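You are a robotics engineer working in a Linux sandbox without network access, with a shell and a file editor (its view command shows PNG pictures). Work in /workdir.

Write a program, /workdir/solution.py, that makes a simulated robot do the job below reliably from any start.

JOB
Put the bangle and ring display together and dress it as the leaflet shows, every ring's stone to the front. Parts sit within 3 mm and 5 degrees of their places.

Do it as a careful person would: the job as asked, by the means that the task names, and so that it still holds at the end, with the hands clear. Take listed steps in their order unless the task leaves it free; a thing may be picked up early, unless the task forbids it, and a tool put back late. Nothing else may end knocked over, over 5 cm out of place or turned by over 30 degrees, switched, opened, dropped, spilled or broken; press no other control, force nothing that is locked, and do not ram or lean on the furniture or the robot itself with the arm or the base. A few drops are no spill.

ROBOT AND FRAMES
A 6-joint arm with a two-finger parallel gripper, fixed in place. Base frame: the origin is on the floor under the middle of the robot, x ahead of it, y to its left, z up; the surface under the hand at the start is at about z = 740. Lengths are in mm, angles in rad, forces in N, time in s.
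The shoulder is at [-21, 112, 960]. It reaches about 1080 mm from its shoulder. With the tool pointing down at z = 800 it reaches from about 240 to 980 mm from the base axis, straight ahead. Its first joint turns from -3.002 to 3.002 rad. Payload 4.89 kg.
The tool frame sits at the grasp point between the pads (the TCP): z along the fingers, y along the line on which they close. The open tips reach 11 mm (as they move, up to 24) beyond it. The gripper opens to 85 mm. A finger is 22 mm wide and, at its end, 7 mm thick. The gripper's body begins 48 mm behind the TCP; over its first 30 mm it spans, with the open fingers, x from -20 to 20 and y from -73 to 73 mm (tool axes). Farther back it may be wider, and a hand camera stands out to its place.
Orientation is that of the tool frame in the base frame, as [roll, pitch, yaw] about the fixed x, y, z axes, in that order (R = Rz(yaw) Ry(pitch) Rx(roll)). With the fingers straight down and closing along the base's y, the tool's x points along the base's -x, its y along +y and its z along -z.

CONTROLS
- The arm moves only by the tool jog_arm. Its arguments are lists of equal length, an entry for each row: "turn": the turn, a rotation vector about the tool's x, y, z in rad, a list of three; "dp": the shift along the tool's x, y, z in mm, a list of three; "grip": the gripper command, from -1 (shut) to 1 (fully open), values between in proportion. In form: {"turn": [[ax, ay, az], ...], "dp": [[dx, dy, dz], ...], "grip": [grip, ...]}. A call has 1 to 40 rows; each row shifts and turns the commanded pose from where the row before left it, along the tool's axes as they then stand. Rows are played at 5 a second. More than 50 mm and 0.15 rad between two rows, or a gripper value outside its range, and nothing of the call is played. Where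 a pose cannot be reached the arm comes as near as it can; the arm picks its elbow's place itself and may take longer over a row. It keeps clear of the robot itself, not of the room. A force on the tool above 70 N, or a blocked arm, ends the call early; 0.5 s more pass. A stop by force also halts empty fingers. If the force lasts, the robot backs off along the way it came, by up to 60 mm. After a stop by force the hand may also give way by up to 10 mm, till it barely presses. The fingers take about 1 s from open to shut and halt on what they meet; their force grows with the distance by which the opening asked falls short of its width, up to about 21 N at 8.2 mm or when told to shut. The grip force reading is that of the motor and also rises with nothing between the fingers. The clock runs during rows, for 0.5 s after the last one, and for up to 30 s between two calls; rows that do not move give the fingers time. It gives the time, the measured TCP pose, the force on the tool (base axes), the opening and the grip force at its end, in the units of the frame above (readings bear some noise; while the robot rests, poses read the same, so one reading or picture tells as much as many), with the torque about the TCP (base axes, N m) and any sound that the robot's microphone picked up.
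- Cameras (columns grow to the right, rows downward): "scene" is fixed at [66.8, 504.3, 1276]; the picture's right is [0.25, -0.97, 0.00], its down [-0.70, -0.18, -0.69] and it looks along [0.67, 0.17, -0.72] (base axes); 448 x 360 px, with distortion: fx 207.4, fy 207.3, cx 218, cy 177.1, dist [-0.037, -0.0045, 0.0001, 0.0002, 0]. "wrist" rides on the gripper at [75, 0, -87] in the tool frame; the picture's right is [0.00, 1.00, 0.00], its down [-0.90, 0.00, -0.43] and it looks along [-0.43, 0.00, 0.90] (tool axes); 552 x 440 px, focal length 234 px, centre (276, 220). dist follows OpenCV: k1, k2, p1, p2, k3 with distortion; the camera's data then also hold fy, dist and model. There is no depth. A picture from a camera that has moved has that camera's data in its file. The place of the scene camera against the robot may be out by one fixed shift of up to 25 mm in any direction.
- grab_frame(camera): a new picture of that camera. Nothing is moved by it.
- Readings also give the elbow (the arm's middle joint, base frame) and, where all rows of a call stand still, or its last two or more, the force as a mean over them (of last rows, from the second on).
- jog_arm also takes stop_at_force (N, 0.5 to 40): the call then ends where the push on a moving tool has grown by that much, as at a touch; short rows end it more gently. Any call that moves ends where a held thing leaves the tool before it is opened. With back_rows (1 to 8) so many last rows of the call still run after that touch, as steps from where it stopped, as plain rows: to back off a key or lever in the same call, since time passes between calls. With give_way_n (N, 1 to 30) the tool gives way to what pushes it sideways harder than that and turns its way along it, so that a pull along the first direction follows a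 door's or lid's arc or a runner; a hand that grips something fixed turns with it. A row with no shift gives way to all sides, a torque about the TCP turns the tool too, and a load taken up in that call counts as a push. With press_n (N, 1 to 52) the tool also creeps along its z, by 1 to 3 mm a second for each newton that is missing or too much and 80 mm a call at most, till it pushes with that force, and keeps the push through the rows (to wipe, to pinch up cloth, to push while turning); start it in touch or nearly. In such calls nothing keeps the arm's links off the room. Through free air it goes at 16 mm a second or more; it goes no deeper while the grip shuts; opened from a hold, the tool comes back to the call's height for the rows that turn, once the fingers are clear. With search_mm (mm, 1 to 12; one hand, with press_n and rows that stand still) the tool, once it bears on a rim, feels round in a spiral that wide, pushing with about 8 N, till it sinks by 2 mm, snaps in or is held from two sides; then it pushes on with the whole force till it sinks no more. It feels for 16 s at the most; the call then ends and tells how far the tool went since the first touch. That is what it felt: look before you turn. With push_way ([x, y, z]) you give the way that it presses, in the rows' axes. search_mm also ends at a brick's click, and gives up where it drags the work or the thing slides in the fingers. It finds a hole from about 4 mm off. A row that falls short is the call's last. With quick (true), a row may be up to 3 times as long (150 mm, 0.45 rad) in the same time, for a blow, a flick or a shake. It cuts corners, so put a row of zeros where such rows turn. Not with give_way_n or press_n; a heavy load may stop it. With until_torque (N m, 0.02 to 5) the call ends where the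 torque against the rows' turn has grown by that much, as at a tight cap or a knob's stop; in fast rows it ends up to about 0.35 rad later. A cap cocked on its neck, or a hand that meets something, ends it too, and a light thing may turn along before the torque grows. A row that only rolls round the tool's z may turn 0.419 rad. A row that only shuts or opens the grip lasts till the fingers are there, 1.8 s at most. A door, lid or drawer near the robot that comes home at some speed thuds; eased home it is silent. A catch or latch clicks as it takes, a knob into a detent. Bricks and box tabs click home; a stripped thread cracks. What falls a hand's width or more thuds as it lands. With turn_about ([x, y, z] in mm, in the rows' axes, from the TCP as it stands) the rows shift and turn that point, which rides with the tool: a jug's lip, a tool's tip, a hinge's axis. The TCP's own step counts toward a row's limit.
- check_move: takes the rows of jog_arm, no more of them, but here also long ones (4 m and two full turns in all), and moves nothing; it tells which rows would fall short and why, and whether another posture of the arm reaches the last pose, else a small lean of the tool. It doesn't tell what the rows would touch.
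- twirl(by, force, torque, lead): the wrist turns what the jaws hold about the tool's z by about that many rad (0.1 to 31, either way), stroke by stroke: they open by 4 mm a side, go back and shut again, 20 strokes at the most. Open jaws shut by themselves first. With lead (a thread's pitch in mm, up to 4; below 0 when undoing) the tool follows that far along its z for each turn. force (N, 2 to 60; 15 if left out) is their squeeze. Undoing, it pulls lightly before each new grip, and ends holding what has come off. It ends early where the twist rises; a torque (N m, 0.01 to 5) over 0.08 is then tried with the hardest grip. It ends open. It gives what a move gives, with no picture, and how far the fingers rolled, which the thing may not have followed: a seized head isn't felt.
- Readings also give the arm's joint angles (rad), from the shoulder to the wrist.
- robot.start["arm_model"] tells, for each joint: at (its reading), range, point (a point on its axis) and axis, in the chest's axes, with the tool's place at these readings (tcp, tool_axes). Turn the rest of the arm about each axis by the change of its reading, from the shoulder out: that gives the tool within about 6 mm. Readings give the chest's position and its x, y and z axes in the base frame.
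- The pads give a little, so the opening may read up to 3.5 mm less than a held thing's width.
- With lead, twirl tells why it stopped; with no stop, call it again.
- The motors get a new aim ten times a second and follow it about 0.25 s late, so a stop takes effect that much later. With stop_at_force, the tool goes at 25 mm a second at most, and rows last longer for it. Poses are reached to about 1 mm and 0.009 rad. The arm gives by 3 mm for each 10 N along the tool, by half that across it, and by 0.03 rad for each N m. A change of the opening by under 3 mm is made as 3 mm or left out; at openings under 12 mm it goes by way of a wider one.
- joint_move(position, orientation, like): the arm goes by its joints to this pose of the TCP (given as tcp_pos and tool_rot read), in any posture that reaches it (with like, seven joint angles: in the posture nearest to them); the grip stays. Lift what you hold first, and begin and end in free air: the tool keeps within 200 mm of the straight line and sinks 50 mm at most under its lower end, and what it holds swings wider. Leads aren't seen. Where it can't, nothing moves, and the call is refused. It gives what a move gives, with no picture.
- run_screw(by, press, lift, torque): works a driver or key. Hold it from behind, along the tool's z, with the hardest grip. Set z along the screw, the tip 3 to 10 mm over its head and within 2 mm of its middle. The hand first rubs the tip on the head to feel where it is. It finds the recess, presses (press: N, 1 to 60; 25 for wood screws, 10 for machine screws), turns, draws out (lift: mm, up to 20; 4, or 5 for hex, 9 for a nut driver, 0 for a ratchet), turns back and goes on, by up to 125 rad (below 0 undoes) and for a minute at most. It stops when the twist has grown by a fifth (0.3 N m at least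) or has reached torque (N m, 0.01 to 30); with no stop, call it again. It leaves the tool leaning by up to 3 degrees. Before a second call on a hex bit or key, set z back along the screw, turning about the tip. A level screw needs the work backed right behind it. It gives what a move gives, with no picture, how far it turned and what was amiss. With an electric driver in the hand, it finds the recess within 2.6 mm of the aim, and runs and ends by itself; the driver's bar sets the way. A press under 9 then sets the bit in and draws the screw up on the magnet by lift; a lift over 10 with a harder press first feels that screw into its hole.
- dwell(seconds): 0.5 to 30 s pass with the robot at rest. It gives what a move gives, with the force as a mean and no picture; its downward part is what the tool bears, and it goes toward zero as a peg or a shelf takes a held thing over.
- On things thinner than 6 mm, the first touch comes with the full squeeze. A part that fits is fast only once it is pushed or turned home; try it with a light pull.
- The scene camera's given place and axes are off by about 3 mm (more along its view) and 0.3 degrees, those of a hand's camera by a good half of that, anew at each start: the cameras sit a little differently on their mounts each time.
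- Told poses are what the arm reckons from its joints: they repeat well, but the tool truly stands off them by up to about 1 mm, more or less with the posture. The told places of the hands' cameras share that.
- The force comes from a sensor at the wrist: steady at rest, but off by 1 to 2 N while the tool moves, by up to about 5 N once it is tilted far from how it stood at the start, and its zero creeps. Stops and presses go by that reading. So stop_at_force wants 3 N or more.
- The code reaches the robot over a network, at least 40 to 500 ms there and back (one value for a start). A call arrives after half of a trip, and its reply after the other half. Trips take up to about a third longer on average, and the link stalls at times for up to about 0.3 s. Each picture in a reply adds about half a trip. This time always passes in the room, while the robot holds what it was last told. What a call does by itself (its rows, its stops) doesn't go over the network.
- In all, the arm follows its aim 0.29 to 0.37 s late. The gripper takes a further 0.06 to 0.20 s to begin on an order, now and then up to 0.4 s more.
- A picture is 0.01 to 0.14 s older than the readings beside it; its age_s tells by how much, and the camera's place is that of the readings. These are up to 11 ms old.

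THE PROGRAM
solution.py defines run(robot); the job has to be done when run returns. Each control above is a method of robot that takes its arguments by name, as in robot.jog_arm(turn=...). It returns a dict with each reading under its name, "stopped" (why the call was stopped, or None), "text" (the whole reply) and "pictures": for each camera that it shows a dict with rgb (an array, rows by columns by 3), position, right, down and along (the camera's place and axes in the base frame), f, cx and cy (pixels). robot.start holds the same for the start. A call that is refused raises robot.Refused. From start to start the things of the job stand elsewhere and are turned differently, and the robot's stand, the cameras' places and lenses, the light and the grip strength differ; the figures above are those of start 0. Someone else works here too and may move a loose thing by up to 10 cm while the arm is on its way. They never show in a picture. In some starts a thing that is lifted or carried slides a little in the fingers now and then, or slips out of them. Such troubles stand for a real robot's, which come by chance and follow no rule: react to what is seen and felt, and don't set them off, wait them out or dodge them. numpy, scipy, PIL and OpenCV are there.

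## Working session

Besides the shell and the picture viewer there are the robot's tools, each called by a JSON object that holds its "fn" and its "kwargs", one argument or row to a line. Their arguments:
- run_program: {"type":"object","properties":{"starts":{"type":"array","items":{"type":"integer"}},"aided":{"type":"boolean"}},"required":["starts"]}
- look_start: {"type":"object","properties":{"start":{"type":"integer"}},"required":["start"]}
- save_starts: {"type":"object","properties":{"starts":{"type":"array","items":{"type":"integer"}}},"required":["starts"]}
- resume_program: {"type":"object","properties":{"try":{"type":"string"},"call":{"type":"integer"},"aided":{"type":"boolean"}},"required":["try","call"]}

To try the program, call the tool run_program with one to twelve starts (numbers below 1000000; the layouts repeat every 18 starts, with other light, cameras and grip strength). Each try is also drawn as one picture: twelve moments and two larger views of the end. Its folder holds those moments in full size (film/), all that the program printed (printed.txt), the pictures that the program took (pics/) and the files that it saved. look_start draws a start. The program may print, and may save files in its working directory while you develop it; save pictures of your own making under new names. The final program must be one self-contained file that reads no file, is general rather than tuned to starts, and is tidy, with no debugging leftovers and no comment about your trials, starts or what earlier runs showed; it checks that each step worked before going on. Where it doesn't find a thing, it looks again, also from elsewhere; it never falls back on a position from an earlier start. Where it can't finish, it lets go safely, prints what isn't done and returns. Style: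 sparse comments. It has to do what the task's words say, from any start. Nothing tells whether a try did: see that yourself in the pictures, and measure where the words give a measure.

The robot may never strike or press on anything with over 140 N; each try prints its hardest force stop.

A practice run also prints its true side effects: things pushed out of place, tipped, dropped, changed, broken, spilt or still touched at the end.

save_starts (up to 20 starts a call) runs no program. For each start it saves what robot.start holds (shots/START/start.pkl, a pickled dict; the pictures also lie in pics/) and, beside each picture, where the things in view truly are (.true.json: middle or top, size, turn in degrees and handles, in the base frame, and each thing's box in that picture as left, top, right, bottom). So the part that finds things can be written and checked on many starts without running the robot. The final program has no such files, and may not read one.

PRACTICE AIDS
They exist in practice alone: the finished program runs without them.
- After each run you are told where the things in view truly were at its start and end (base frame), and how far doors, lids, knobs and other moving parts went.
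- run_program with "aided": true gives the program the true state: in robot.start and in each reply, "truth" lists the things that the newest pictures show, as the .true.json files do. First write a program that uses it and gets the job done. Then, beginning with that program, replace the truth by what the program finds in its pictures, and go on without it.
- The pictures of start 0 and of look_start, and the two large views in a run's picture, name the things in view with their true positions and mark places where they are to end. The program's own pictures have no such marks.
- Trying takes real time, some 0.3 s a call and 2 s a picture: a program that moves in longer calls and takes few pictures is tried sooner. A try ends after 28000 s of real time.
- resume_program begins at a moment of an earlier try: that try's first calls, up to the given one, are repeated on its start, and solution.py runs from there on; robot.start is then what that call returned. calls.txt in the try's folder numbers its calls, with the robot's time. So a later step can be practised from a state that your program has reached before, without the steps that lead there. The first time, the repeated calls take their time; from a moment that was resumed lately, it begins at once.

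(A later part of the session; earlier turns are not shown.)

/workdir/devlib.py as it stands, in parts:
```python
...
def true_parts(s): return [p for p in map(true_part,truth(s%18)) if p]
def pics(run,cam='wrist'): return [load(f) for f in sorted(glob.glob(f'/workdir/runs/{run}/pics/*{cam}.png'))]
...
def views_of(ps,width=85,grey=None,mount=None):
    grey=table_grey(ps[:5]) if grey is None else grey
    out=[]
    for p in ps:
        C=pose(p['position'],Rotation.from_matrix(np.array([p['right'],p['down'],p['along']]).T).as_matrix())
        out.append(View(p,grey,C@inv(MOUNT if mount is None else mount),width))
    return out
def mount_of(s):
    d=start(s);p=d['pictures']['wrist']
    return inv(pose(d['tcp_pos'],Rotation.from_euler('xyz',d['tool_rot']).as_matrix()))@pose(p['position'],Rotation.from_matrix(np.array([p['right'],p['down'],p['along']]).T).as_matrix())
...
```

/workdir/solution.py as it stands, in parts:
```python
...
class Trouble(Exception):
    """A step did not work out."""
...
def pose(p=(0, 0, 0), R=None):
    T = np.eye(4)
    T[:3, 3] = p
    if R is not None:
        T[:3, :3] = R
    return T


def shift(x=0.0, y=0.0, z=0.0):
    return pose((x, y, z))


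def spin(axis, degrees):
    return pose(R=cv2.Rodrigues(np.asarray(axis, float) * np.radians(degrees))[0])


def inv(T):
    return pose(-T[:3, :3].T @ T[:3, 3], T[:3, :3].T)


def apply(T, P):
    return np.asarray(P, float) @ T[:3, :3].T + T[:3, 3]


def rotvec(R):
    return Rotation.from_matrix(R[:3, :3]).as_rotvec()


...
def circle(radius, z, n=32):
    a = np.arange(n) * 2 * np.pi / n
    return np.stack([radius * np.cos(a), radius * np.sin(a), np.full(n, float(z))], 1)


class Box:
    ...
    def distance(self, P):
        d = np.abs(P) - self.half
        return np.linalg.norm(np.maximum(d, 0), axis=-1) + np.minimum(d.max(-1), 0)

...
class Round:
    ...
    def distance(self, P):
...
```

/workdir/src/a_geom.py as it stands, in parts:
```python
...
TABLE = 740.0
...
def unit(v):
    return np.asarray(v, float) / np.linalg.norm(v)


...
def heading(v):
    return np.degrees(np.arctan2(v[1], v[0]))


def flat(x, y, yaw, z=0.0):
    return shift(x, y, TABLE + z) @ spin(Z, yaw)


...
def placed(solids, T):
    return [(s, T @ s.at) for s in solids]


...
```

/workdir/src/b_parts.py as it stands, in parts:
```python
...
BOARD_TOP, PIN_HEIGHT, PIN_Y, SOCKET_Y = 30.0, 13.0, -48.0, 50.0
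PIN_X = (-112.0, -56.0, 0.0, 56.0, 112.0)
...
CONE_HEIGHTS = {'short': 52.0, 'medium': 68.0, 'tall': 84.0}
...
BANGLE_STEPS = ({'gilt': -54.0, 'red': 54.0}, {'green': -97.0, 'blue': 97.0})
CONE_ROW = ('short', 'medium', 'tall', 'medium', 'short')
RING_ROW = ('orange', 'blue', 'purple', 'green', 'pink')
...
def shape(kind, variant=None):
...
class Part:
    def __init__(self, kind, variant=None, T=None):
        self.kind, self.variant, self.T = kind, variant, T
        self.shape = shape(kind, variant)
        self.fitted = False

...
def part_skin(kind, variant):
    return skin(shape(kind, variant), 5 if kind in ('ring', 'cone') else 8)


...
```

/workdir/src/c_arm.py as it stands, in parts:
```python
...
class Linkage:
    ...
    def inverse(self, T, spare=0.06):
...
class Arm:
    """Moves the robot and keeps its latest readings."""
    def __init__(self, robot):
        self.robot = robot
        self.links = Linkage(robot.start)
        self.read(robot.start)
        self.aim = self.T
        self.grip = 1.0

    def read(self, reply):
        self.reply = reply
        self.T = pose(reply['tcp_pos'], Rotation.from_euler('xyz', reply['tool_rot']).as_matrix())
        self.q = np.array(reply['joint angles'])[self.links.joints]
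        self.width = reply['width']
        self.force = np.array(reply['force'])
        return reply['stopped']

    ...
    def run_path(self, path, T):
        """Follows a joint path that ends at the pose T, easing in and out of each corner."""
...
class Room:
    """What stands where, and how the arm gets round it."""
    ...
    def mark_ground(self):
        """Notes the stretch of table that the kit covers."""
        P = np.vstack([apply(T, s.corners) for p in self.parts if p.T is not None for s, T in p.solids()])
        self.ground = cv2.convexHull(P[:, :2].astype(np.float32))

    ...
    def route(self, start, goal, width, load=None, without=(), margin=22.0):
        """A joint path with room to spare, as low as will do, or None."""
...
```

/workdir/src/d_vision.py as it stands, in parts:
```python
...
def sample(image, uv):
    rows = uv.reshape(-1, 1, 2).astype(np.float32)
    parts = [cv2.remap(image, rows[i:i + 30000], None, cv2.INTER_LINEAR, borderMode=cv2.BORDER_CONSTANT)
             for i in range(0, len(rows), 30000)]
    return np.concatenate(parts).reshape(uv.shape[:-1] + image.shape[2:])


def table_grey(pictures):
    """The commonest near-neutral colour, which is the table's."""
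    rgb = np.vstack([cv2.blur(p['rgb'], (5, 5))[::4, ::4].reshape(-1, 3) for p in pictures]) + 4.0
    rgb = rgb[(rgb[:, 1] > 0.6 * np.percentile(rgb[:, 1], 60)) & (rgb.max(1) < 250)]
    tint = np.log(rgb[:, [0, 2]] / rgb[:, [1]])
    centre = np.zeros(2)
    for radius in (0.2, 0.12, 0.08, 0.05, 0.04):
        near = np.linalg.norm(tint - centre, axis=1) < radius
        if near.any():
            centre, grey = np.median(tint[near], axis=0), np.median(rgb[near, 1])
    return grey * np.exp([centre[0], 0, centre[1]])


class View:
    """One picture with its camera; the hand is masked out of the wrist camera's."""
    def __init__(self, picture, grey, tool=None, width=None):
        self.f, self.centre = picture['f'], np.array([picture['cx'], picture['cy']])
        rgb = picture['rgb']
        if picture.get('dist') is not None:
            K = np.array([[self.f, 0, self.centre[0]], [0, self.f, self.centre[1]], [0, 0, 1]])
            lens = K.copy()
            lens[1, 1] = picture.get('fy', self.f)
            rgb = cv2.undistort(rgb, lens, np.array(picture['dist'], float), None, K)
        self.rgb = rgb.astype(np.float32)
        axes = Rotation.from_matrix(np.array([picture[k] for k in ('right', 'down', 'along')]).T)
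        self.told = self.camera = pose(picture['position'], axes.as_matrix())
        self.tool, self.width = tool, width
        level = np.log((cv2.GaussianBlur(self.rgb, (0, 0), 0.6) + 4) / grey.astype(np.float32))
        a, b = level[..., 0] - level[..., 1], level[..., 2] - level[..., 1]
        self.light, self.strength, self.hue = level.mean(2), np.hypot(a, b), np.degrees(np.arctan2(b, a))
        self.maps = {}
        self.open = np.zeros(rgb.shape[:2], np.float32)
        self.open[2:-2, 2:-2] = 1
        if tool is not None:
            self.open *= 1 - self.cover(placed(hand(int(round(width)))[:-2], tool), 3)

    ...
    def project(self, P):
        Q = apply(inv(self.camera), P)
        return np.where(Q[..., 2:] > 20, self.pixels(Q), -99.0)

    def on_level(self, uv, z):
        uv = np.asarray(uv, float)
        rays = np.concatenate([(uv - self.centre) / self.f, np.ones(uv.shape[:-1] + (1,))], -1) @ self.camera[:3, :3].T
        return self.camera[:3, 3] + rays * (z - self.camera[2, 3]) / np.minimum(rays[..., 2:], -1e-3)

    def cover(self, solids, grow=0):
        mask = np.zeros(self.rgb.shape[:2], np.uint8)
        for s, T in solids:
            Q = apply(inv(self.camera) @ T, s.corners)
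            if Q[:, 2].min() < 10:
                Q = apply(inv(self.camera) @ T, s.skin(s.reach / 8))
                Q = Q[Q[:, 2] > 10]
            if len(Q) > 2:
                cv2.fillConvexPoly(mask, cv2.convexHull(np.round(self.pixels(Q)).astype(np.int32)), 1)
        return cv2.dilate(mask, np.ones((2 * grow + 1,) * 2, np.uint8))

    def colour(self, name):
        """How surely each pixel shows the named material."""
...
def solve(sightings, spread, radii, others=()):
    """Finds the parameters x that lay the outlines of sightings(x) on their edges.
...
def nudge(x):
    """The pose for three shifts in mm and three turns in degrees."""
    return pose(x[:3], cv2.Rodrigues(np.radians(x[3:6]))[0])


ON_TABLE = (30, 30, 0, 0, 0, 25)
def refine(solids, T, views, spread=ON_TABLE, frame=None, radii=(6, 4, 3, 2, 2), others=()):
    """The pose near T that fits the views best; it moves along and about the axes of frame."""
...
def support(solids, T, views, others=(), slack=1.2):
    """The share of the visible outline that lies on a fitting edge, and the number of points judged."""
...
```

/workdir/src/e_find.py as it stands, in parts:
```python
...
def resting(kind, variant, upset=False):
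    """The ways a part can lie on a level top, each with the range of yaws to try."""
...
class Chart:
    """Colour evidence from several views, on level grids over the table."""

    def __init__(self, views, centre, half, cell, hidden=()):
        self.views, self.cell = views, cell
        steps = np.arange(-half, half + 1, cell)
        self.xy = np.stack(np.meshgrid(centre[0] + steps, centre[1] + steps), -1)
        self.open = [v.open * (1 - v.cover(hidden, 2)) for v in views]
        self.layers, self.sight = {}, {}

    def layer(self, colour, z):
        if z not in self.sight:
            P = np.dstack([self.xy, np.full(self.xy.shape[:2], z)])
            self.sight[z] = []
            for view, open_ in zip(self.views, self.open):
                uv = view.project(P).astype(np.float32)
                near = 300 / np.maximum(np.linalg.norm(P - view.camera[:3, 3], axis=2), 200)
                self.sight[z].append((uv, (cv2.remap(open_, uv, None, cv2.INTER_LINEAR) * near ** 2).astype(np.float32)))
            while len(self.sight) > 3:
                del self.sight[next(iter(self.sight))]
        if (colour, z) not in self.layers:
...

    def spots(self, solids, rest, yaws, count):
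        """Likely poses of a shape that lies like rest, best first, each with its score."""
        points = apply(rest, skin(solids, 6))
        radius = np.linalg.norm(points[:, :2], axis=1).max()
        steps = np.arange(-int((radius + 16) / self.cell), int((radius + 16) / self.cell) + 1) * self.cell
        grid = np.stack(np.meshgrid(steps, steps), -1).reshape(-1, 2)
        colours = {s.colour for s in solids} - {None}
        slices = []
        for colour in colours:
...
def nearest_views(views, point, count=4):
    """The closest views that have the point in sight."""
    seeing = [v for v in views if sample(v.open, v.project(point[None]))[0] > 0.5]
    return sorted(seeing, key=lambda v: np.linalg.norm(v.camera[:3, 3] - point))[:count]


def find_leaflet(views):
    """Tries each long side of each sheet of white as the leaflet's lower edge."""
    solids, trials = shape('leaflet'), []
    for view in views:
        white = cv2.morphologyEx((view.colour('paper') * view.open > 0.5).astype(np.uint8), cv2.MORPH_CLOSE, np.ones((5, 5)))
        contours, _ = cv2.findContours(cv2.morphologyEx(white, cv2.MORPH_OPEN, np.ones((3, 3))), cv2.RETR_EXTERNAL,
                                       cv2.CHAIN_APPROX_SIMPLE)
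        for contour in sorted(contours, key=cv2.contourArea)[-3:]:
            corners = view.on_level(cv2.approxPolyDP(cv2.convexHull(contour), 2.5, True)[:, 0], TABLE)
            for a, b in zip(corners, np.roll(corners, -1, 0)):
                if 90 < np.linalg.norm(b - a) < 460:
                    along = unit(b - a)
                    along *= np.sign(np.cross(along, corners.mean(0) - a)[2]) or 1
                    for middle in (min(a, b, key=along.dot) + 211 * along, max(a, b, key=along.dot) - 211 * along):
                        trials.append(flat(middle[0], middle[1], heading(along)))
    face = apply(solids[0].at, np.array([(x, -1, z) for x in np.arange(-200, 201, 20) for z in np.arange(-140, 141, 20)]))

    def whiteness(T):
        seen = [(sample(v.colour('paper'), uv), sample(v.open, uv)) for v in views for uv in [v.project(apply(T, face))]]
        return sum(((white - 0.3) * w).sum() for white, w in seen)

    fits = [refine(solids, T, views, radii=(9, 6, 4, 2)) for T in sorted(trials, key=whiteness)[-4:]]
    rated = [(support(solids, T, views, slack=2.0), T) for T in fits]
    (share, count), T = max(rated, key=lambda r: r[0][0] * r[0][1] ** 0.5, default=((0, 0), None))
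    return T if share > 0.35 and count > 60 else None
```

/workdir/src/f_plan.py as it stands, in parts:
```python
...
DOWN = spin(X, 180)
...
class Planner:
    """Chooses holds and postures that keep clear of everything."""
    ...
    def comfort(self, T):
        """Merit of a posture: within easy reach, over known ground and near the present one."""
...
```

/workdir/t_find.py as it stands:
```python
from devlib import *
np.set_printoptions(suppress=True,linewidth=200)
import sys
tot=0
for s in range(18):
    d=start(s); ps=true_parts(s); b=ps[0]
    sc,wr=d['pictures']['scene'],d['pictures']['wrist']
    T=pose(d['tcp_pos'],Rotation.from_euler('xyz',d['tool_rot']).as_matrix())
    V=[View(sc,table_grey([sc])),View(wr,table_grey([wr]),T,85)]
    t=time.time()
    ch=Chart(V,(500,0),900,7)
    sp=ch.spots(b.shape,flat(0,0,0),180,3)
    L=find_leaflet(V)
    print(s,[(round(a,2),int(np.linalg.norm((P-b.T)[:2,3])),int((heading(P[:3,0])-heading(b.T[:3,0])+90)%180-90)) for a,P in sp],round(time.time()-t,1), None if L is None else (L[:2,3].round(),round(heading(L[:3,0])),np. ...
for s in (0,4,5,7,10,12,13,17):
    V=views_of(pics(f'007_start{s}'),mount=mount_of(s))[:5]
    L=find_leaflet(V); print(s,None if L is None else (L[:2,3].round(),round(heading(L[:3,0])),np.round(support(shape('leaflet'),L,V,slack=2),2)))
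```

View /workdir/v/m.png

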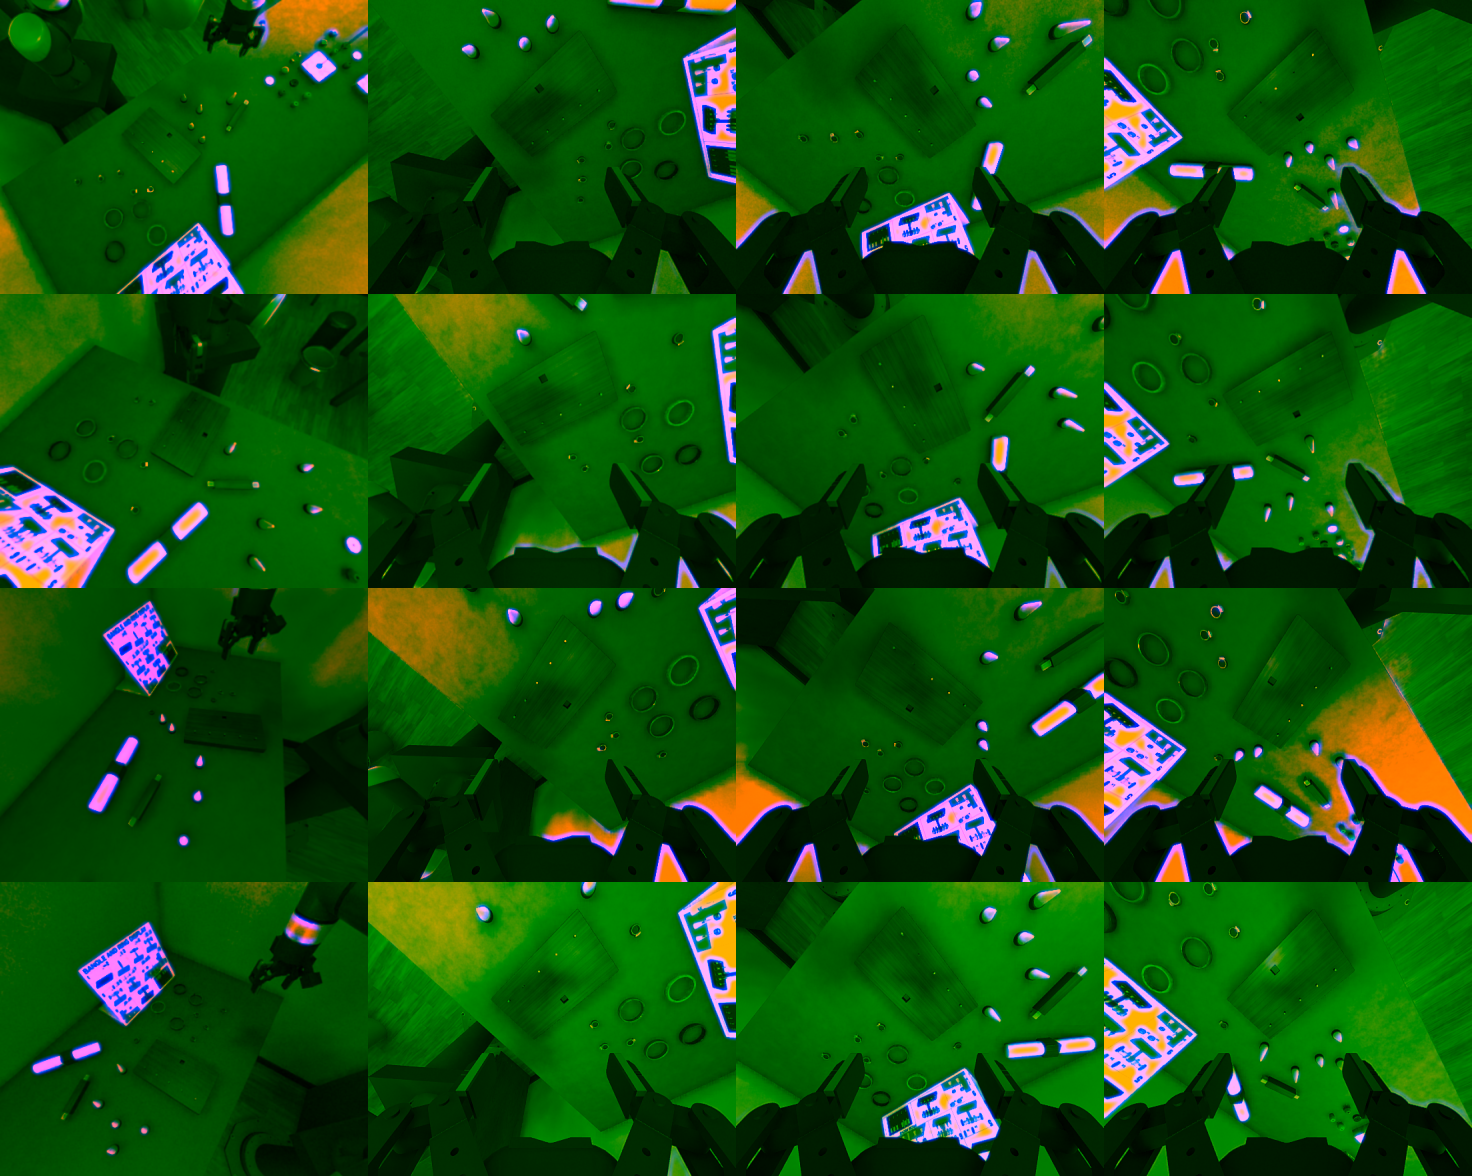

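```bash
cd /workdir; python - <<'E'
s=open('src/e_find.py').read()
s=s[:s.index('def find_leaflet')]+'''def find_leaflet(views):
    """Tries each long side of the printed white patch in each view as the leaflet's lower edge."""
    solids, trials, patches = shape('leaflet'), [], []
    for view in views:
        printed = view.colour('print') * view.open
        white = ((view.colour('paper') * view.open > 0.5) & (cv2.dilate(printed, np.ones((15, 15))) > 0.7)).astype(np.uint8)
        count, labels = cv2.connectedComponents(cv2.morphologyEx(white, cv2.MORPH_CLOSE, np.ones((3, 3))))
        hulls = [cv2.convexHull(cv2.findNonZero((labels == i).astype(np.uint8)))
                 for i in np.argsort(np.bincount(labels.ravel())[1:])[-4:] + 1]
        hull = max(hulls, key=cv2.contourArea, default=None)
        if hull is None or cv2.contourArea(hull) < 1500:
            continue
        patches.append((view, cv2.fillConvexPoly(np.zeros_like(white), hull, 1)[::3, ::3] * view.open[::3, ::3]))
        corners = view.on_level(cv2.approxPolyDP(hull, 2.5, True)[:, 0], TABLE)
        for a, b in zip(corners, np.roll(corners, -1, 0)):
            if 60 < np.linalg.norm(b - a) < 460:
                along = unit(a - b)
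                trials += [flat(*middle[:2], heading(along)) for middle in (a - 211 * along, b + 211 * along)]

    def overlap(T):
        faces = [(v.cover(placed(solids[:1], T))[::3, ::3] * v.open[::3, ::3], patch) for v, patch in patches]
        return np.mean([(face * patch).sum() / np.maximum(face, patch).sum() for face, patch in faces])

    fits = [refine(solids, T, views, radii=(12, 9, 6, 4, 2)) for T in sorted(trials, key=overlap)[-3:]]
    best = max(fits, key=lambda T: overlap(T) + support(solids, T, views, slack=2.0)[0], default=None)
    return best if best is not None and overlap(best) > 0.4 else None
'''
open('src/e_find.py','w').write(s)
s=open('t_find.py').read()
s=s.replace("sp=ch.spots(b.shape,flat(0,0,0),180,3)","sp=[]")
open('t_find.py','w').write(s)
E
python t_find.py
```

```text
0 [] 0.1 (array([831., 370.]), -45, array([  0.47, 202.  ]))
1 [] 0.1 (array([782., 444.]), -49, array([ 0.89, 78.  ]))
2 [] 0.1 (array([760., 402.]), -49, array([  0.74, 105.  ]))
3 [] 0.1 (array([823., 359.]), -49, array([  0.84, 136.  ]))
4 [] 0.1 (array([ 583., -808.]), -138, array([  0.87, 236.  ]))
5 [] 0.1 (array([725., 456.]), -43, array([ 0.87, 76.  ]))
6 [] 0.1 (array([795., 401.]), -47, array([ 0.93, 96.  ]))
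7 [] 0.1 (array([747., 509.]), -44, array([ 0.6, 81. ]))
8 [] 0.0 None
9 [] 0.0 (array([705., 423.]), -43, array([ 0.69, 43.  ]))
10 [] 0.1 (array([847., 363.]), -44, array([  0.56, 141.  ]))
11 [] 0.1 (array([861., 437.]), -49, array([  0.86, 185.  ]))
12 [] 0.1 (array([945., 490.]), -39, array([  0.85, 165.  ]))
13 [] 0.1 (array([864., 506.]), -44, array([  0.81, 200.  ]))
14 [] 0.1 (array([-32., 954.]), -45, array([  0.17, 134.  ]))
15 [] 0.1 None
16 [] 0.1 (array([764., 439.]), -47, array([  0.95, 130.  ]))
17 [] 0.1 (array([878.,  56.]), -95, array([  0.52, 160.  ]))
0 (array([823., 378.]), -45, array([  0.96, 229.  ]))
4 (array([ 584., -825.]), -138, array([  0.95, 233.  ]))
5 (array([732., 464.]), -43, array([  0.87, 169.  ]))
7 (array([763., 517.]), -42, array([  0.74, 131.  ]))
10 (array([836., 374.]), -45, array([  0.88, 117.  ]))
12 (array([957., 486.]), -40, array([  0.79, 237.  ]))
13 (array([871., 510.]), -45, array([  0.85, 219.  ]))
17 (array([872.,  45.]), -96, array([  0.73, 201.  ]))
```

```bash
cd /workdir; sed -i 's/return best if best is not None and overlap(best) > 0.4 else None/return best if best is not None and min(overlap(best), support(solids, best, views, slack=2.0)[0]) > 0.45 else None/' src/e_find.py; cat > t_find2.py <<'E'
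from devlib import *
np.set_printoptions(suppress=True,linewidth=200)
for s in (0,4,5,7,10,12,13,17):
    V=views_of(pics(f'007_start{s}'),mount=mount_of(s)); ps=true_parts(s); b=ps[0]
    L=Part('leaflet',None,find_leaflet(V[:5]))
    t=time.time()
    ch=Chart(V,b.T[:3,3],620,3,L.solids()[:1])
    out=[]
    for kind,variant,n in [('post',None,2),('bar',None,2)]+[('bangle',c,2) for c in ('gilt','red','green','blue')]+[('ring',c,3) for c in RING_ROW]+[('cone','medium',9)]:
        rest,yaws=resting(kind,variant)[0]; sol=shape(kind,variant)
        line=f'{kind[:2]}{(variant or "")[:3]}:'
        for sc,T in ch.spots(sol,flat(0,0,0)@rest,yaws,n):
            vs=nearest_views(V,T[:3,3]); oth=L.solids()+b.solids()
            fits=[]
            for var in (CONE_HEIGHTS if kind=='cone' else [variant]):
                F=refine(shape(kind,var),T,vs,radii=(4,3,2,2),others=oth); fits.append((support(shape(kind,var),F,vs,oth)[0],var,F))
            su,var,F=max(fits,key=lambda f:f[0])
            e=min([np.linalg.norm((F-p.T)[:2,3]) for p in ps if p.kind==kind and p.variant==var],default=999)
            line+=f' {sc:.2f}/{su:.2f}'+(f'[{e:.0f}]' if e<15 else '?' if e==999 else 'x')
        out.append(line)
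    print(s,round(time.time()-t,1),' | '.join(out))
E
python t_find2.py
```

```text
0 9.1 po: 0.68/0.77[2] 0.41/0.21x | ba: 0.57/0.75[3] 0.39/0.20[13] | bagil: 0.58/0.00[2] 0.12/0.13x | bared: 0.73/0.98[1] 0.10/0.10x | bagre: 0.83/0.71[0] 0.13/0.10x | bablu: 0.70/0.94[1] 0.09/0.08x | riora: 0.37/0.41[5] 0.33/0.25x 0.30/0.36x | riblu: 0.48/0.33x 0.43/0.30x 0.42/0.35x | ripur: 0.58/0.56x 0.56/0.50[5] 0.47/0.52x | rigre: 0.55/0.69[1] 0.50/1.00x 0.44/0.28x | ripin: 0.77/0.85? 0.52/0.56? 0.51/0.53? | comed: 0.57/0.85[1] 0.53/0.81[2] 0.52/0.79[2] 0.51/0.91[2] 0.47/0.71[1] 0.32/0.16x 0.29/0.23x 0.22/0.04x 0.22/0.00x
4 8.3 po: 0.74/0.71[1] 0.27/0.39x | ba: 0.53/0.81[2] 0.33/0.12x | bagil: 0.74/0.98[3] 0.12/0.06x | bared: 0.73/0.95[5] 0.09/0.09x | bagre: 0.76/0.84[4] 0.10/0.06x | bablu: 0.81/0.89[4] 0.10/0.09x | riora: 0.42/0.50[10] 0.37/0.34x 0.28/0.26x | riblu: 0.44/0.31x 0.43/0.33x 0.40/0.31x | ripur: 0.48/0.58[2] 0.40/0.81x 0.17/0.21x | rigre: 0.47/0.63[4] 0.45/0.24x 0.44/0.31x | ripin: 0.74/0.68? 0.49/0.64? 0.39/0.59? | comed: 0.53/0.89[1] 0.53/0.83[0] 0.52/0.79[2] 0.50/0.90[2] 0.47/0.90[4] 0.29/0.10x 0.29/0.24x 0.28/0.22x 0.22/0.18x
5 8.0 po: 0.73/0.47[6] 0.27/0.31x | ba: 0.52/0.84[6] 0.33/0.44x | bagil: 0.61/0.55[8] 0.11/0.06x | bared: 0.52/1.00[8] 0.09/0.10x | bagre: 0.63/0.61[6] 0.14/0.18x | bablu: 0.70/0.52[6] 0.09/0.07x | riora: 0.35/0.34x 0.34/0.41[3] 0.31/0.31x | riblu: 0.44/0.24x 0.42/0.29x 0.41/0.23x | ripur: 0.64/0.44x 0.46/0.39[2] 0.19/0.20x | rigre: 0.65/0.60x 0.42/0.32x 0.42/0.37x | ripin: 0.62/0.57? 0.53/0.60? 0.37/0.19? | comed: 0.46/0.54[2] 0.40/0.49[6] 0.39/0.56[3] 0.39/0.59[1] 0.36/0.50[0] 0.27/0.19x 0.27/0.15x 0.25/0.07x 0.25/0.50[7]
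7 8.5 po: 0.65/0.69[5] 0.30/0.24x | ba: 0.43/0.79[5] 0.33/0.79[5] | bagil: 0.67/0.81[3] 0.10/0.19x | bared: 0.60/0.86[5] 0.09/0.09x | bagre: 0.59/0.73[0] 0.08/0.08x | bablu: 0.75/0.52[2] 0.13/0.11x | riora: 0.30/0.45x 0.30/0.34[1] 0.30/0.06x | riblu: 0.44/0.28x 0.39/0.26x 0.39/0.25x | ripur: 0.49/0.41[4] 0.19/0.29x 0.09/0.21x | rigre: 0.44/0.38x 0.43/0.39x 0.42/0.37x | ripin: 0.63/0.39? 0.35/0.64? 0.27/0.26? | comed: 0.58/0.86[2] 0.47/0.57x 0.45/0.53[6] 0.44/0.56[5] 0.44/0.54[1] 0.31/0.17x 0.24/0.22x 0.24/0.09x 0.22/0.16x
10 8.3 po: 0.69/0.76[3] 0.30/0.53[12] | ba: 0.50/0.80[2] 0.33/0.27[7] | bagil: 0.76/0.88[2] 0.10/0.09x | bared: 0.66/0.83[1] 0.09/0.10x | bagre: 0.63/0.86[1] 0.13/0.23x | bablu: 0.74/0.63[2] 0.10/0.10x | riora: 0.46/0.59[3] 0.36/0.34x 0.36/0.42x | riblu: 0.43/0.31x 0.43/0.26x 0.42/0.33x | ripur: 0.59/0.62[4] 0.49/0.53x 0.45/0.52x | rigre: 0.49/0.65x 0.49/0.61x 0.49/0.58[0] | ripin: 0.72/0.62? 0.55/0.49? 0.45/0.45? | comed: 0.60/0.86[2] 0.58/0.64x 0.56/0.72[2] 0.54/0.72[4] 0.53/0.57[3] 0.34/0.25x 0.34/0.19x 0.25/0.15x 0.25/0.23x
12 8.7 po: 0.76/0.75[3] 0.29/0.41x | ba: 0.60/0.77[4] 0.39/0.22[14] | bagil: 0.69/0.97[4] 0.10/0.06x | bared: 0.75/0.85[3] 0.10/0.10x | bagre: 0.76/0.91[2] 0.15/0.28x | bablu: 0.83/0.94[1] 0.10/0.28x | riora: 0.37/0.28x 0.37/0.52[7] 0.36/0.41x | riblu: 0.40/0.33x 0.40/0.23x 0.39/0.62[0] | ripur: 0.59/0.78[2] 0.19/0.26x 0.17/0.22x | rigre: 0.54/0.55x 0.52/0.56x 0.48/0.43[1] | ripin: 0.67/0.69? 0.30/0.16? 0.29/0.28? | comed: 0.56/0.90[2] 0.55/0.87[2] 0.55/0.93[2] 0.54/0.87[2] 0.52/0.88[2] 0.34/0.27x 0.29/0.27x 0.26/0.17x 0.24/0.18x
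13 8.4 po: 0.49/0.67[1] 0.27/0.15x | ba: 0.44/0.80[3] 0.30/0.26x | bagil: 0.68/0.88[1] 0.09/0.10x | bared: 0.65/0.87[2] 0.09/0.15x | bagre: 0.66/0.83[1] 0.14/0.20x | bablu: 0.79/0.79[1] 0.09/0.09x | riora: 0.39/0.54[6] 0.33/0.33x 0.32/0.49x | riblu: 0.42/0.26x 0.39/0.30x 0.38/0.28x | ripur: 0.55/0.50x 0.50/0.64[1] 0.49/0.59x | rigre: 0.52/0.62x 0.51/0.58x 0.44/0.34x | ripin: 0.61/0.51? 0.49/0.40? 0.23/0.30? | comed: 0.53/0.67x 0.49/0.64[2] 0.43/0.59[1] 0.43/0.70[2] 0.39/0.52x 0.33/0.24x 0.25/0.26x 0.23/0.34x 0.22/0.15x
17 8.7 po: 0.74/0.47[5] 0.28/0.11x | ba: 0.59/0.67[1] 0.32/0.58[4] | bagil: 0.70/0.73[7] 0.08/0.11x | bared: 0.62/0.92[8] 0.09/0.08x | bagre: 0.71/0.61[0] 0.11/0.03x | bablu: 0.77/0.48[2] 0.09/0.12x | riora: 0.31/0.11x 0.31/0.38[7] 0.27/0.19x | riblu: 0.44/0.20x 0.39/0.20x 0.37/0.22x | ripur: 0.51/0.57x 0.47/0.48x 0.47/0.37[3] | rigre: 0.42/0.67x 0.42/0.26x 0.41/0.26x | ripin: 0.68/0.39? 0.31/0.33? 0.27/0.26? | comed: 0.49/0.69[2] 0.47/0.61x 0.46/0.63[5] 0.45/0.68[3] 0.43/0.66[3] 0.33/0.18x 0.29/0.19x 0.22/0.12x 0.22/0.20x
```

```bash
cd /workdir; python - <<'E'
s=open('src/e_find.py').read()
a=s.index("    def __init__(self, views, centre, half, cell, hidden=()):"); b=s.index("    def spots(")
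s=s[:a]+'''    def __init__(self, views, centre, half, cell, hidden=()):
        self.views, self.cell = views, cell
        steps = np.arange(-half, half + 1, cell)
        self.xy = np.stack(np.meshgrid(centre[0] + steps, centre[1] + steps), -1)
        self.weights = [v.nearness() * v.open * (1 - v.cover(hidden, 2)) for v in views]
        self.layers = {}

    def layer(self, colour, z):
        if (colour, z) not in self.layers:
            plane = np.array([[self.cell, 0, self.xy[0, 0, 0]], [0, self.cell, self.xy[0, 0, 1]], [0, 0, z], [0, 0, 1]])
            total = sum(cv2.warpPerspective(cv2.merge([v.colour(colour) * w, w]), v.K @ inv(v.camera)[:3] @ plane,
                                            self.xy.shape[:2], flags=cv2.INTER_LINEAR | cv2.WARP_INVERSE_MAP)
                        for v, w in zip(self.views, self.weights))
            self.layers[colour, z] = total[..., 0] / (total[..., 1] + 0.05)
        return self.layers[colour, z]

'''+s[b:]
open('src/e_find.py','w').write(s)
s=open('src/d_vision.py').read()
s=s.replace("""        rgb = picture['rgb']
        if picture.get('dist') is not None:
            K = np.array([[self.f, 0, self.centre[0]], [0, self.f, self.centre[1]], [0, 0, 1]])
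            lens = K.copy()
            lens[1, 1] = picture.get('fy', self.f)
            rgb = cv2.undistort(rgb, lens, np.array(picture['dist'], float), None, K)
""","""        self.K = np.array([[self.f, 0, self.centre[0]], [0, self.f, self.centre[1]], [0, 0, 1]])
        self.picture, rgb = picture, picture['rgb']
        if picture.get('dist') is not None:
            lens = self.K.copy()
            lens[1, 1] = picture.get('fy', self.f)
            rgb = cv2.undistort(rgb, lens, np.array(picture['dist'], float), None, self.K)
""")
s=s.replace("""    def cover(self, solids, grow=0):""","""    def nearness(self):
        \"\"\"A weight for each pixel that falls off with the distance of the table it shows.\"\"\"
        rows, columns = self.open.shape
        table = self.on_level(np.stack(np.meshgrid(np.linspace(0, columns, 24), np.linspace(0, rows, 24)), -1), TABLE)
        far = np.linalg.norm(table - self.camera[:3, 3], axis=2)
        return cv2.resize(((300 / np.maximum(far, 200)) ** 2 * (far < 1800)).astype(np.float32), (columns, rows))

    def cover(self, solids, grow=0):""")
open('src/d_vision.py','w').write(s)

s=open('src/f_plan.py').read()
s+='''
    def viewpoint(self, points, span, ignore=(), yaws=range(0, 360, 20), tilts=(25, 10, 40, 52), shunned=()):
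        """A tool pose whose camera has the points in plain view from span away, unlike the shunned poses."""
        target = (points.min(0) + points.max(0)) / 2
        sight = apply(self.arm.mount, (0, -0.15 * span, span))
        solids, screens = self.room.solids(), self.room.solids(ignore)
        rated = []
        for yaw, tilt in itertools.product(yaws, tilts):
            T = pose(target) @ spin(Z, yaw) @ DOWN @ spin(Y, tilt) @ pose(-sight)
            ease = self.comfort(T)
            if ease is not None:
                like = sum(np.exp(-(np.linalg.norm(rotvec(inv(S) @ T)) / 1.2) ** 2) for S in shunned)
                rated.append((ease - abs(tilt - tilts[0]) / 12 - 12 * like, T))
        best, found = -60.0, None
        points = points[::max(len(points) // 16, 1)]
        for ease, T in sorted(rated, key=lambda r: -r[0]):
            if ease <= best:
                break
            gap = min(self.room.gap(T, self.arm.width, solids))
            if gap > 10:
                eye = apply(T, self.arm.mount[:3, 3])
                rays = points[:, None] + (eye - points)[:, None] * np.linspace(0.04, 0.9, 40)[:, None]
                hidden = (distance(screens, rays.reshape(-1, 3), 1.0).reshape(len(points), -1).min(1) < 0).mean()
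                merit = ease - 15 * hidden - max(25 - gap, 0) / 4
                if merit > best:
                    best, found = merit, T
        return found
'''
open('src/f_plan.py','w').write(s)
s=open('src/c_arm.py').read()
s=s.replace("""        self.grip = 1.0
""","""        self.grip = 1.0
        self.mount = inv(self.T) @ camera_pose(robot.start['pictures']['wrist'])
""")
open('src/c_arm.py','w').write(s)
s=open('src/d_vision.py').read()
s=s.replace("""        axes = Rotation.from_matrix(np.array([picture[k] for k in ('right', 'down', 'along')]).T)
        self.told = self.camera = pose(picture['position'], axes.as_matrix())
""","""        self.told = self.camera = camera_pose(picture)
""")
s=s.replace("""def table_grey(""","""def camera_pose(picture):
    axes = Rotation.from_matrix(np.array([picture[k] for k in ('right', 'down', 'along')]).T)
    return pose(picture['position'], axes.as_matrix())


def table_grey(""")
open('src/d_vision.py','w').write(s)
E
cat > src/g_eyes.py <<'E'


# ---------------------------------------------------------------- looking

class Eyes:
    """Takes the arm to where it can see, and keeps the room's model true."""

    def __init__(self, robot):
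        self.robot = robot
        self.arm = Arm(robot)
        self.room = Room(self.arm.links)
        self.planner = Planner(self.arm, self.room)
        self.grey = table_grey([robot.start['pictures']['wrist']])
        self.fix = np.eye(4)
        self.held, self.hold = None, None
        self.leaflet, self.board, self.post, self.bar = (Part(kind) for kind in ('leaflet', 'board', 'post', 'bar'))
        self.bangles = {c: Part('bangle', c) for step in BANGLE_STEPS for c in step}
        self.cones = [Part('cone', size, pin=pin) for pin, size in enumerate(CONE_ROW)]
        self.rings = [Part('ring', c) for c in RING_ROW]
        self.kit = [self.post, self.bar, *self.bangles.values(), *self.cones, *self.rings]
        self.room.parts = [self.leaflet, self.board] + self.kit

    def go(self, T):
        """Takes the hand, and what it holds, round everything to the pose T."""
        goal = self.arm.links.inverse(T)
        load = None if self.held is None else apply(self.hold, self.held.skin)
        path = None if goal is None else self.room.route(self.arm.q, goal, self.arm.width, load, (self.held,))
        if path is None:
            raise Trouble('no free way for the arm')
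        stopped = self.arm.run_path(path, T)
        if stopped:
            raise Trouble(f'the arm was stopped ({stopped})')

    def develop(self, picture, tool, width):
        view = View(picture, self.grey, tool, width)
        view.camera = view.told @ self.fix
        return view

    def look(self, T=None):
        if T is not None:
            self.go(T)
        return self.develop(self.robot.grab_frame(camera='wrist')['pictures']['wrist'], self.arm.T, self.arm.width)

    def views_of(self, points, span, count, ignore=(), **options):
        """Pictures of the points from count different sides."""
        views = []
        for _ in range(count):
            for longer in (1.0, 1.25, 1.6):
                T = self.planner.viewpoint(points, span * longer, ignore, shunned=[v.tool for v in views], **options)
                if T is not None:
                    views.append(self.look(T))
                    break
        return views

    def overhead(self, point, yaws):
        """Pictures from high over a point, or as near to it as the arm goes."""
        base, views = self.arm.links.base, []
        out = (point - base) * (1, 1, 0)
        for yaw in yaws:
            for radius in np.clip(np.linalg.norm(out), 480, 720) - np.array([0, 60, -60, 120]):
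                T = flat(*(base + radius * unit(out))[:2], heading(out) + 180 + yaw, 360) @ DOWN
                if self.planner.comfort(T) is not None:
                    views.append(self.look(T))
                    break
        return views

    def find_board(self):
        """Finds the board and the leaflet; returns the pictures taken for it."""
        start, board = self.robot.start['pictures'], self.board
        first = self.develop(start['wrist'], self.arm.T, self.arm.width)
        views = [View(start['scene'], table_grey([start['scene']])), first]
        ahead = self.arm.T[:3, 3] - self.arm.links.base
        self.arm.line(shift(z=max(TABLE + 360 - self.arm.T[2, 3], 0)) @ self.arm.T)
        for swing in (0, 35, -35, 70, -70):
            spots = Chart(views, self.arm.links.base, 1050, 7).spots(board.shape, flat(0, 0, 0), 180, 1)
            if spots and spots[0][0] > 0.3:
                above = self.overhead(spots[0][1][:3, 3], (-135, -45, 45, 135))
                self.grey = table_grey([v.picture for v in above])
                above = [self.develop(v.picture, v.tool, v.width) for v in above]
                T = refine(board.shape, spots[0][1], above, radii=(10, 7, 4, 3, 2))
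                if support(board.shape, T, above, slack=2.5)[0] > 0.6:
                    board.T = T
                    self.leaflet.T = find_leaflet(above + [self.develop(first.picture, first.tool, first.width)])
                    return above
            views += self.overhead(self.arm.links.base + apply(spin(Z, swing), ahead), (0, 120))
        raise Trouble('the board was not found')

    def calibrate(self, views):
        """Fits the camera's true place on the hand to the board's edges, and tells the board's front from its back."""
        board, others = self.board, self.room.solids((self.board,))

        def moved(x):
            return board.T @ nudge(np.array([x[0], x[1], 0, 0, 0, x[2]]))

        x = solve(lambda x: [(v, board.shape, inv(v.told @ nudge(x[3:])) @ moved(x), True) for v in views],
                  (10, 10, 10, 2.5, 2.5, 2.5, 0.25, 0.25, 0.25), (5, 3, 2, 2), others)
        self.fix, T = nudge(x[3:]), moved(x)
        for view in views:
            view.camera = view.told @ self.fix

        def pins(T):
            tops = np.array([(x, PIN_Y, BOARD_TOP + PIN_HEIGHT - 1) for x in PIN_X if x])
            around = tops[:, None] + circle(9, 0, 8)
            return sum((np.abs(sample(v.rgb, v.project(apply(T, tops)))
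                               - np.median(sample(v.rgb, v.project(apply(T, around))), axis=1)).sum(1)
                        * sample(v.open, v.project(apply(T, tops)))).sum() for v in views)

        board.T = max((T, T @ spin(Z, 180)), key=pins)

    def rate(self, kind, variant, T, views, others, spread=ON_TABLE, radii=(4, 3, 2, 2)):
        """Fits a part near T; returns how well the views bear it out, and its pose."""
        solids = shape(kind, variant)
        T = refine(solids, T, views, spread, radii=radii, others=others)
        share, count = support(solids, T, views, others)
        return share * count / (count + 8), T

    def search(self, parts, views, centre, half):
        """Looks for the parts in the views, large ones first; returns further likely places for each."""
        for part in parts:
            part.T = None
        spare = {}
        for kinds in (('post', 'bar', 'bangle', 'cone'), ('ring',)):
            known = self.room.solids()[1:]
            chart = Chart(views, centre, half, 3, known if 'ring' in kinds else self.room.solids(self.kit + [self.board])[1:])
            for kind in kinds:
                wanted = [p for p in parts if p.kind == kind]
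                for group in [wanted] if kind == 'cone' and wanted else [[p] for p in wanted]:
                    spare.update(self.assign(group, chart, known))
        return spare

    def assign(self, group, chart, known):
        kind, variants = group[0].kind, {p.variant for p in group}
        rest, yaws = resting(kind, group[0].variant)[0]
        model = shape(kind, 'medium' if kind == 'cone' else group[0].variant)
        rated = []
        for score, T in chart.spots(model, flat(0, 0, 0) @ rest, yaws, len(group) + 4):
            if distance(known, apply(T, part_skin(kind, group[0].variant))).min() > -3 and score > 0.15:
                near = nearest_views(chart.views, T[:3, 3], 5)
                fits = [(*self.rate(kind, v, T, near, known), v) for v in (CONE_HEIGHTS if kind == 'cone' else variants)]
                share, T, variant = max(fits, key=lambda f: f[0])
                rated.append((share + score, T, variant))
        rated.sort(key=lambda r: -r[0])
        log(kind, variants, [(round(m, 2), T[:2, 3].round(), v) for m, T, v in rated])
        spare = {}
        for part in group:
            free = [r for r in rated if r[2] == part.variant and all(
                p.T is None or np.linalg.norm(p.T[:3, 3] - r[1][:3, 3]) > 20 for p in group)]
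            if free and free[0][0] > 0.7:
                part.T = free[0][1]
            spare[part] = [T for merit, T, _ in free if merit > 0.5]
        return spare

    def survey(self):
        views = self.find_board()
        board = self.board
        self.search(self.kit, views, board.T[:3, 3], 620)
        self.room.mark_ground()
        views += self.views_of(apply(board.T, board.shape[0].corners), 270, 4, (board,), tilts=(10, 25, 0, -10))
        self.calibrate(views)
        for group in (self.cones + [self.post, self.bar], self.rings + list(self.bangles.values())):
            seen = np.array([p.T[:3, 3] for p in group if p.T is not None]).reshape(-1, 3)
            if len(seen):
                views += self.views_of(np.median(seen, axis=0)[None], 340, 3, self.kit, tilts=(25, 10, 40))
        self.search(self.kit, views, board.T[:3, 3], 620)
        self.room.mark_ground()
        return views
E
python - <<'E'
s=open('/workdir/src/b_parts.py').read()
s=s.replace("""    def __init__(self, kind, variant=None, T=None):
        self.kind, self.variant, self.T = kind, variant, T""","""    def __init__(self, kind, variant=None, T=None, pin=None):
        self.kind, self.variant, self.T, self.pin = kind, variant, T, pin""")
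open('/workdir/src/b_parts.py','w').write(s)
E
cat > h_log.py <<'E'


import time as _time
np.set_printoptions(suppress=True, linewidth=220, precision=2)
_T0 = _time.process_time()
_LOG = []
def log(*a):
    _LOG.append(' '.join(str(x) for x in a).replace('array', '').replace('np.float64', ''))
def flush_log():
    open('log.txt', 'w').write('\n'.join(_LOG) + f'\ncpu {_time.process_time() - _T0:.0f}\n')
E
cat > h_s2.py <<'E'

def run(robot):
    import pickle, traceback
    E = Eyes(robot)
    try:
        views = E.survey()
        pickle.dump(dict(parts=[(p.kind, p.variant, p.T) for p in E.room.parts], fix=E.fix, grey=E.grey, views=[(v.tool, v.width) for v in views]), open('state.pkl', 'wb'))
        print('missing', [str(p) for p in E.room.parts if p.T is None])
    except Exception:
        print(traceback.format_exc()[-600:])
    flush_log()
E
cat src/*.py h_log.py h_s2.py > solution.py
```

```text
(no output)
```

{"fn": "run_program", "kwargs": {
  "starts": [0]
}}

```text
start 0: the program ran to its end; ended at 80 s after 29 calls; force stops 0; side effects: none; picture: runs/008_start0/film.png
truly, at the start (base frame, mm): display board middle [330.0, 456.0, 761.0], turned -138.0 degrees; square post middle [317.0, 760.0, 754.0], turned 48.0 degrees; bangle bar middle [393.0, 778.0, 763.0], turned -46.0 degrees; jade bangle middle [552.0, 451.0, 747.0], turned -50.0 degrees; gilt bangle middle [711.0, 245.0, 747.0], turned -64.0 degrees; carnelian bangle middle [773.0, 343.0, 747.0], turned -38.0 degrees; lapis bangle middle [677.0, 413.0, 747.0], turned -65.0 degrees; short ring cone middle [227.0, 537.0, 766.0], turned -99.0 degrees; orange enamel ring middle [535.0, 131.0, 744.0], turned -37.0 degrees; medium ring cone middle [258.0, 602.0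, 774.0], turned -91.0 degrees; blue enamel ring middle [520.0, 317.0, 744.0], turned -106.0 degrees; tall ring cone middle [234.0, 752.0, 782.0], turned -119.0 degrees; purple enamel ring middle [623.0, 526.0, 744.0], turned 27.0 degrees; medium ring cone middle [520.0, 773.0, 774.0], turned 103.0 degrees; green enamel ring middle [586.0, 356.0, 744.0], turned -25.0 degrees; short ring cone middle [565.0, 613.0, 766.0], turned -18.0 degrees
truly, at the end (base frame, mm): display board middle [330.0, 456.0, 761.0], turned -138.0 degrees; square post middle [317.0, 760.0, 754.0], turned 48.0 degrees; bangle bar middle [393.0, 778.0, 763.0], turned -46.0 degrees; jade bangle middle [552.0, 451.0, 747.0], turned -50.0 degrees; gilt bangle middle [711.0, 245.0, 747.0], turned -64.0 degrees; carnelian bangle middle [773.0, 343.0, 747.0], turned -38.0 degrees; lapis bangle middle [677.0, 413.0, 747.0], turned -65.0 degrees; short ring cone middle [227.0, 537.0, 766.0], turned -99.0 degrees; orange enamel ring middle [535.0, 131.0, 744.0], turned -37.0 degrees; medium ring cone middle [258.0, 602.0, 774.0], turned -91.0 degrees; blue enamel ring middle [520.0, 317.0, 744.0], turned -106.0 degrees; tall ring cone middle [234.0, 752.0, 782.0], turned -119.0 degrees; purple enamel ring middle [623.0, 526.0, 744.0], turned 27.0 degrees; medium ring cone middle [520.0, 773.0, 774.0], turned 103.0 degrees; green enamel ring middle [586.0, 356.0, 744.0], turned -25.0 degrees; short ring cone middle [565.0, 613.0, 766.0], turned -18.0 degrees
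missing ['blue ring']
```

```bash
cd /workdir; ls runs/008_start0; cat runs/008_start0/log.txt; cat >> devlib.py <<'E'
def log(*a): print(*a)
def montage(run,idx=None,cols=5,f=.6,out='v/m.png'):
    fs=sorted(glob.glob(f'/workdir/runs/{run}/pics/*wrist.png'))
    fs=fs if idx is None else [fs[i] for i in idx]
    t=[]
    for x in fs:
        im=cv2.resize(cv2.imread(x),None,fx=f,fy=f,interpolation=cv2.INTER_AREA if f<1 else cv2.INTER_CUBIC); cv2.putText(im,os.path.basename(x)[:-10],(3,14),0,.5,(0,255,255),1); t.append(im)
    while len(t)%cols: t.append(t[0]*0)
    cv2.imwrite('/workdir/'+out,np.vstack([np.hstack(t[i:i+cols]) for i in range(0,len(t),cols)]))
E
python -c "
from devlib import *
montage('008_start0',range(5,15))"
```

```text
calls.txt
film
film.png
log.txt
pics
printed.txt
solution.py
state.pkl
post {None} [(1.55, ([317., 758.]), None), (0.59, ([385., 779.]), None), (0.46, ([303., 745.]), None)]
bar {None} [(1.42, ([393., 774.]), None), (0.89, ([395., 777.]), None), (0.74, ([376., 792.]), None), (0.4, ([296., 781.]), None), (0.38, ([335., 734.]), None)]
bangle {'gilt'} [(1.18, ([713., 246.]), 'gilt')]
bangle {'red'} [(1.44, ([774., 344.]), 'red')]
bangle {'green'} [(1.73, ([552., 451.]), 'green')]
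bangle {'blue'} [(1.66, ([676., 414.]), 'blue')]
cone {'tall', 'short', 'medium'} [(1.34, ([235., 750.]), 'tall'), (1.31, ([259., 601.]), 'medium'), (1.31, ([565., 613.]), 'short'), (1.25, ([228., 536.]), 'short'), (0.53, ([539., 130.]), 'tall'), (0.47, ([279., 795.]), 'medium'), (0.41, ([345., 734.]), 'tall')]
ring {'orange'} [(0.74, ([535., 130.]), 'orange'), (0.6, ([222., 189.]), 'orange'), (0.56, ([247., 164.]), 'orange'), (0.48, ([-196., -119.]), 'orange'), (0.35, ([-171.,  207.]), 'orange')]
ring {'blue'} [(0.78, ([523., 318.]), 'blue')]
ring {'purple'} [(1.16, ([622., 530.]), 'purple'), (0.98, ([ 48., 909.]), 'purple'), (0.95, ([ 39., 919.]), 'purple'), (0.44, ([606., 521.]), 'purple')]
ring {'green'} [(1.18, ([587., 360.]), 'green'), (1.11, ([101., 960.]), 'green'), (0.17, ([ 89., 979.]), 'green')]
ring {'pink'} [(1.55, ([509., 169.]), 'pink'), (0.93, ([-63., 912.]), 'pink'), (0.88, ([-76., 933.]), 'pink'), (0.43, ([490., 159.]), 'pink'), (0.35, ([501., 187.]), 'pink')]
post {None} [(1.66, ([318., 760.]), None), (0.65, ([332., 746.]), None), (0.61, ([295., 781.]), None), (0.54, ([389., 780.]), None), (0.43, ([302., 734.]), None)]
bar {None} [(1.6, ([394., 778.]), None), (0.81, ([405., 767.]), None), (0.79, ([379., 793.]), None), (0.64, ([402., 786.]), None), (0.43, ([294., 785.]), None)]
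bangle {'gilt'} [(1.78, ([713., 245.]), 'gilt')]
bangle {'red'} [(1.85, ([774., 343.]), 'red')]
bangle {'green'} [(1.71, ([553., 451.]), 'green')]
bangle {'blue'} [(1.76, ([679., 414.]), 'blue')]
cone {'tall', 'short', 'medium'} [(1.41, ([258., 602.]), 'medium'), (1.41, ([522., 773.]), 'medium'), (1.38, ([566., 613.]), 'short'), (1.35, ([235., 752.]), 'tall'), (1.26, ([227., 537.]), 'short'), (0.53, ([280., 796.]), 'short'), (0.43, ([352., 729.]), 'short'), (0.42, ([534., 130.]), 'tall')]
ring {'orange'} [(0.75, ([538., 133.]), 'orange'), (0.59, ([230., 177.]), 'orange'), (0.56, ([246., 161.]), 'orange'), (0.55, ([-198., -116.]), 'orange'), (0.35, ([-172.,  209.]), 'orange')]
ring {'blue'} [(0.57, ([524., 316.]), 'blue')]
ring {'purple'} [(1.24, ([623., 529.]), 'purple'), (1.06, ([ 50., 909.]), 'purple'), (0.79, ([ 43., 920.]), 'purple'), (0.34, ([606., 539.]), 'purple')]
ring {'green'} [(1.16, ([ 98., 968.]), 'green'), (0.95, ([  48., 1018.]), 'green'), (0.8, ([  38., 1033.]), 'green'), (0.71, ([589., 358.]), 'green'), (0.52, ([ 90., 981.]), 'green')]
ring {'pink'} [(1.58, ([509., 167.]), 'pink'), (1.17, ([-61., 915.]), 'pink'), (0.93, ([-78., 935.]), 'pink'), (0.41, ([509., 143.]), 'pink'), (0.36, ([490., 157.]), 'pink')]
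cpu 19
```

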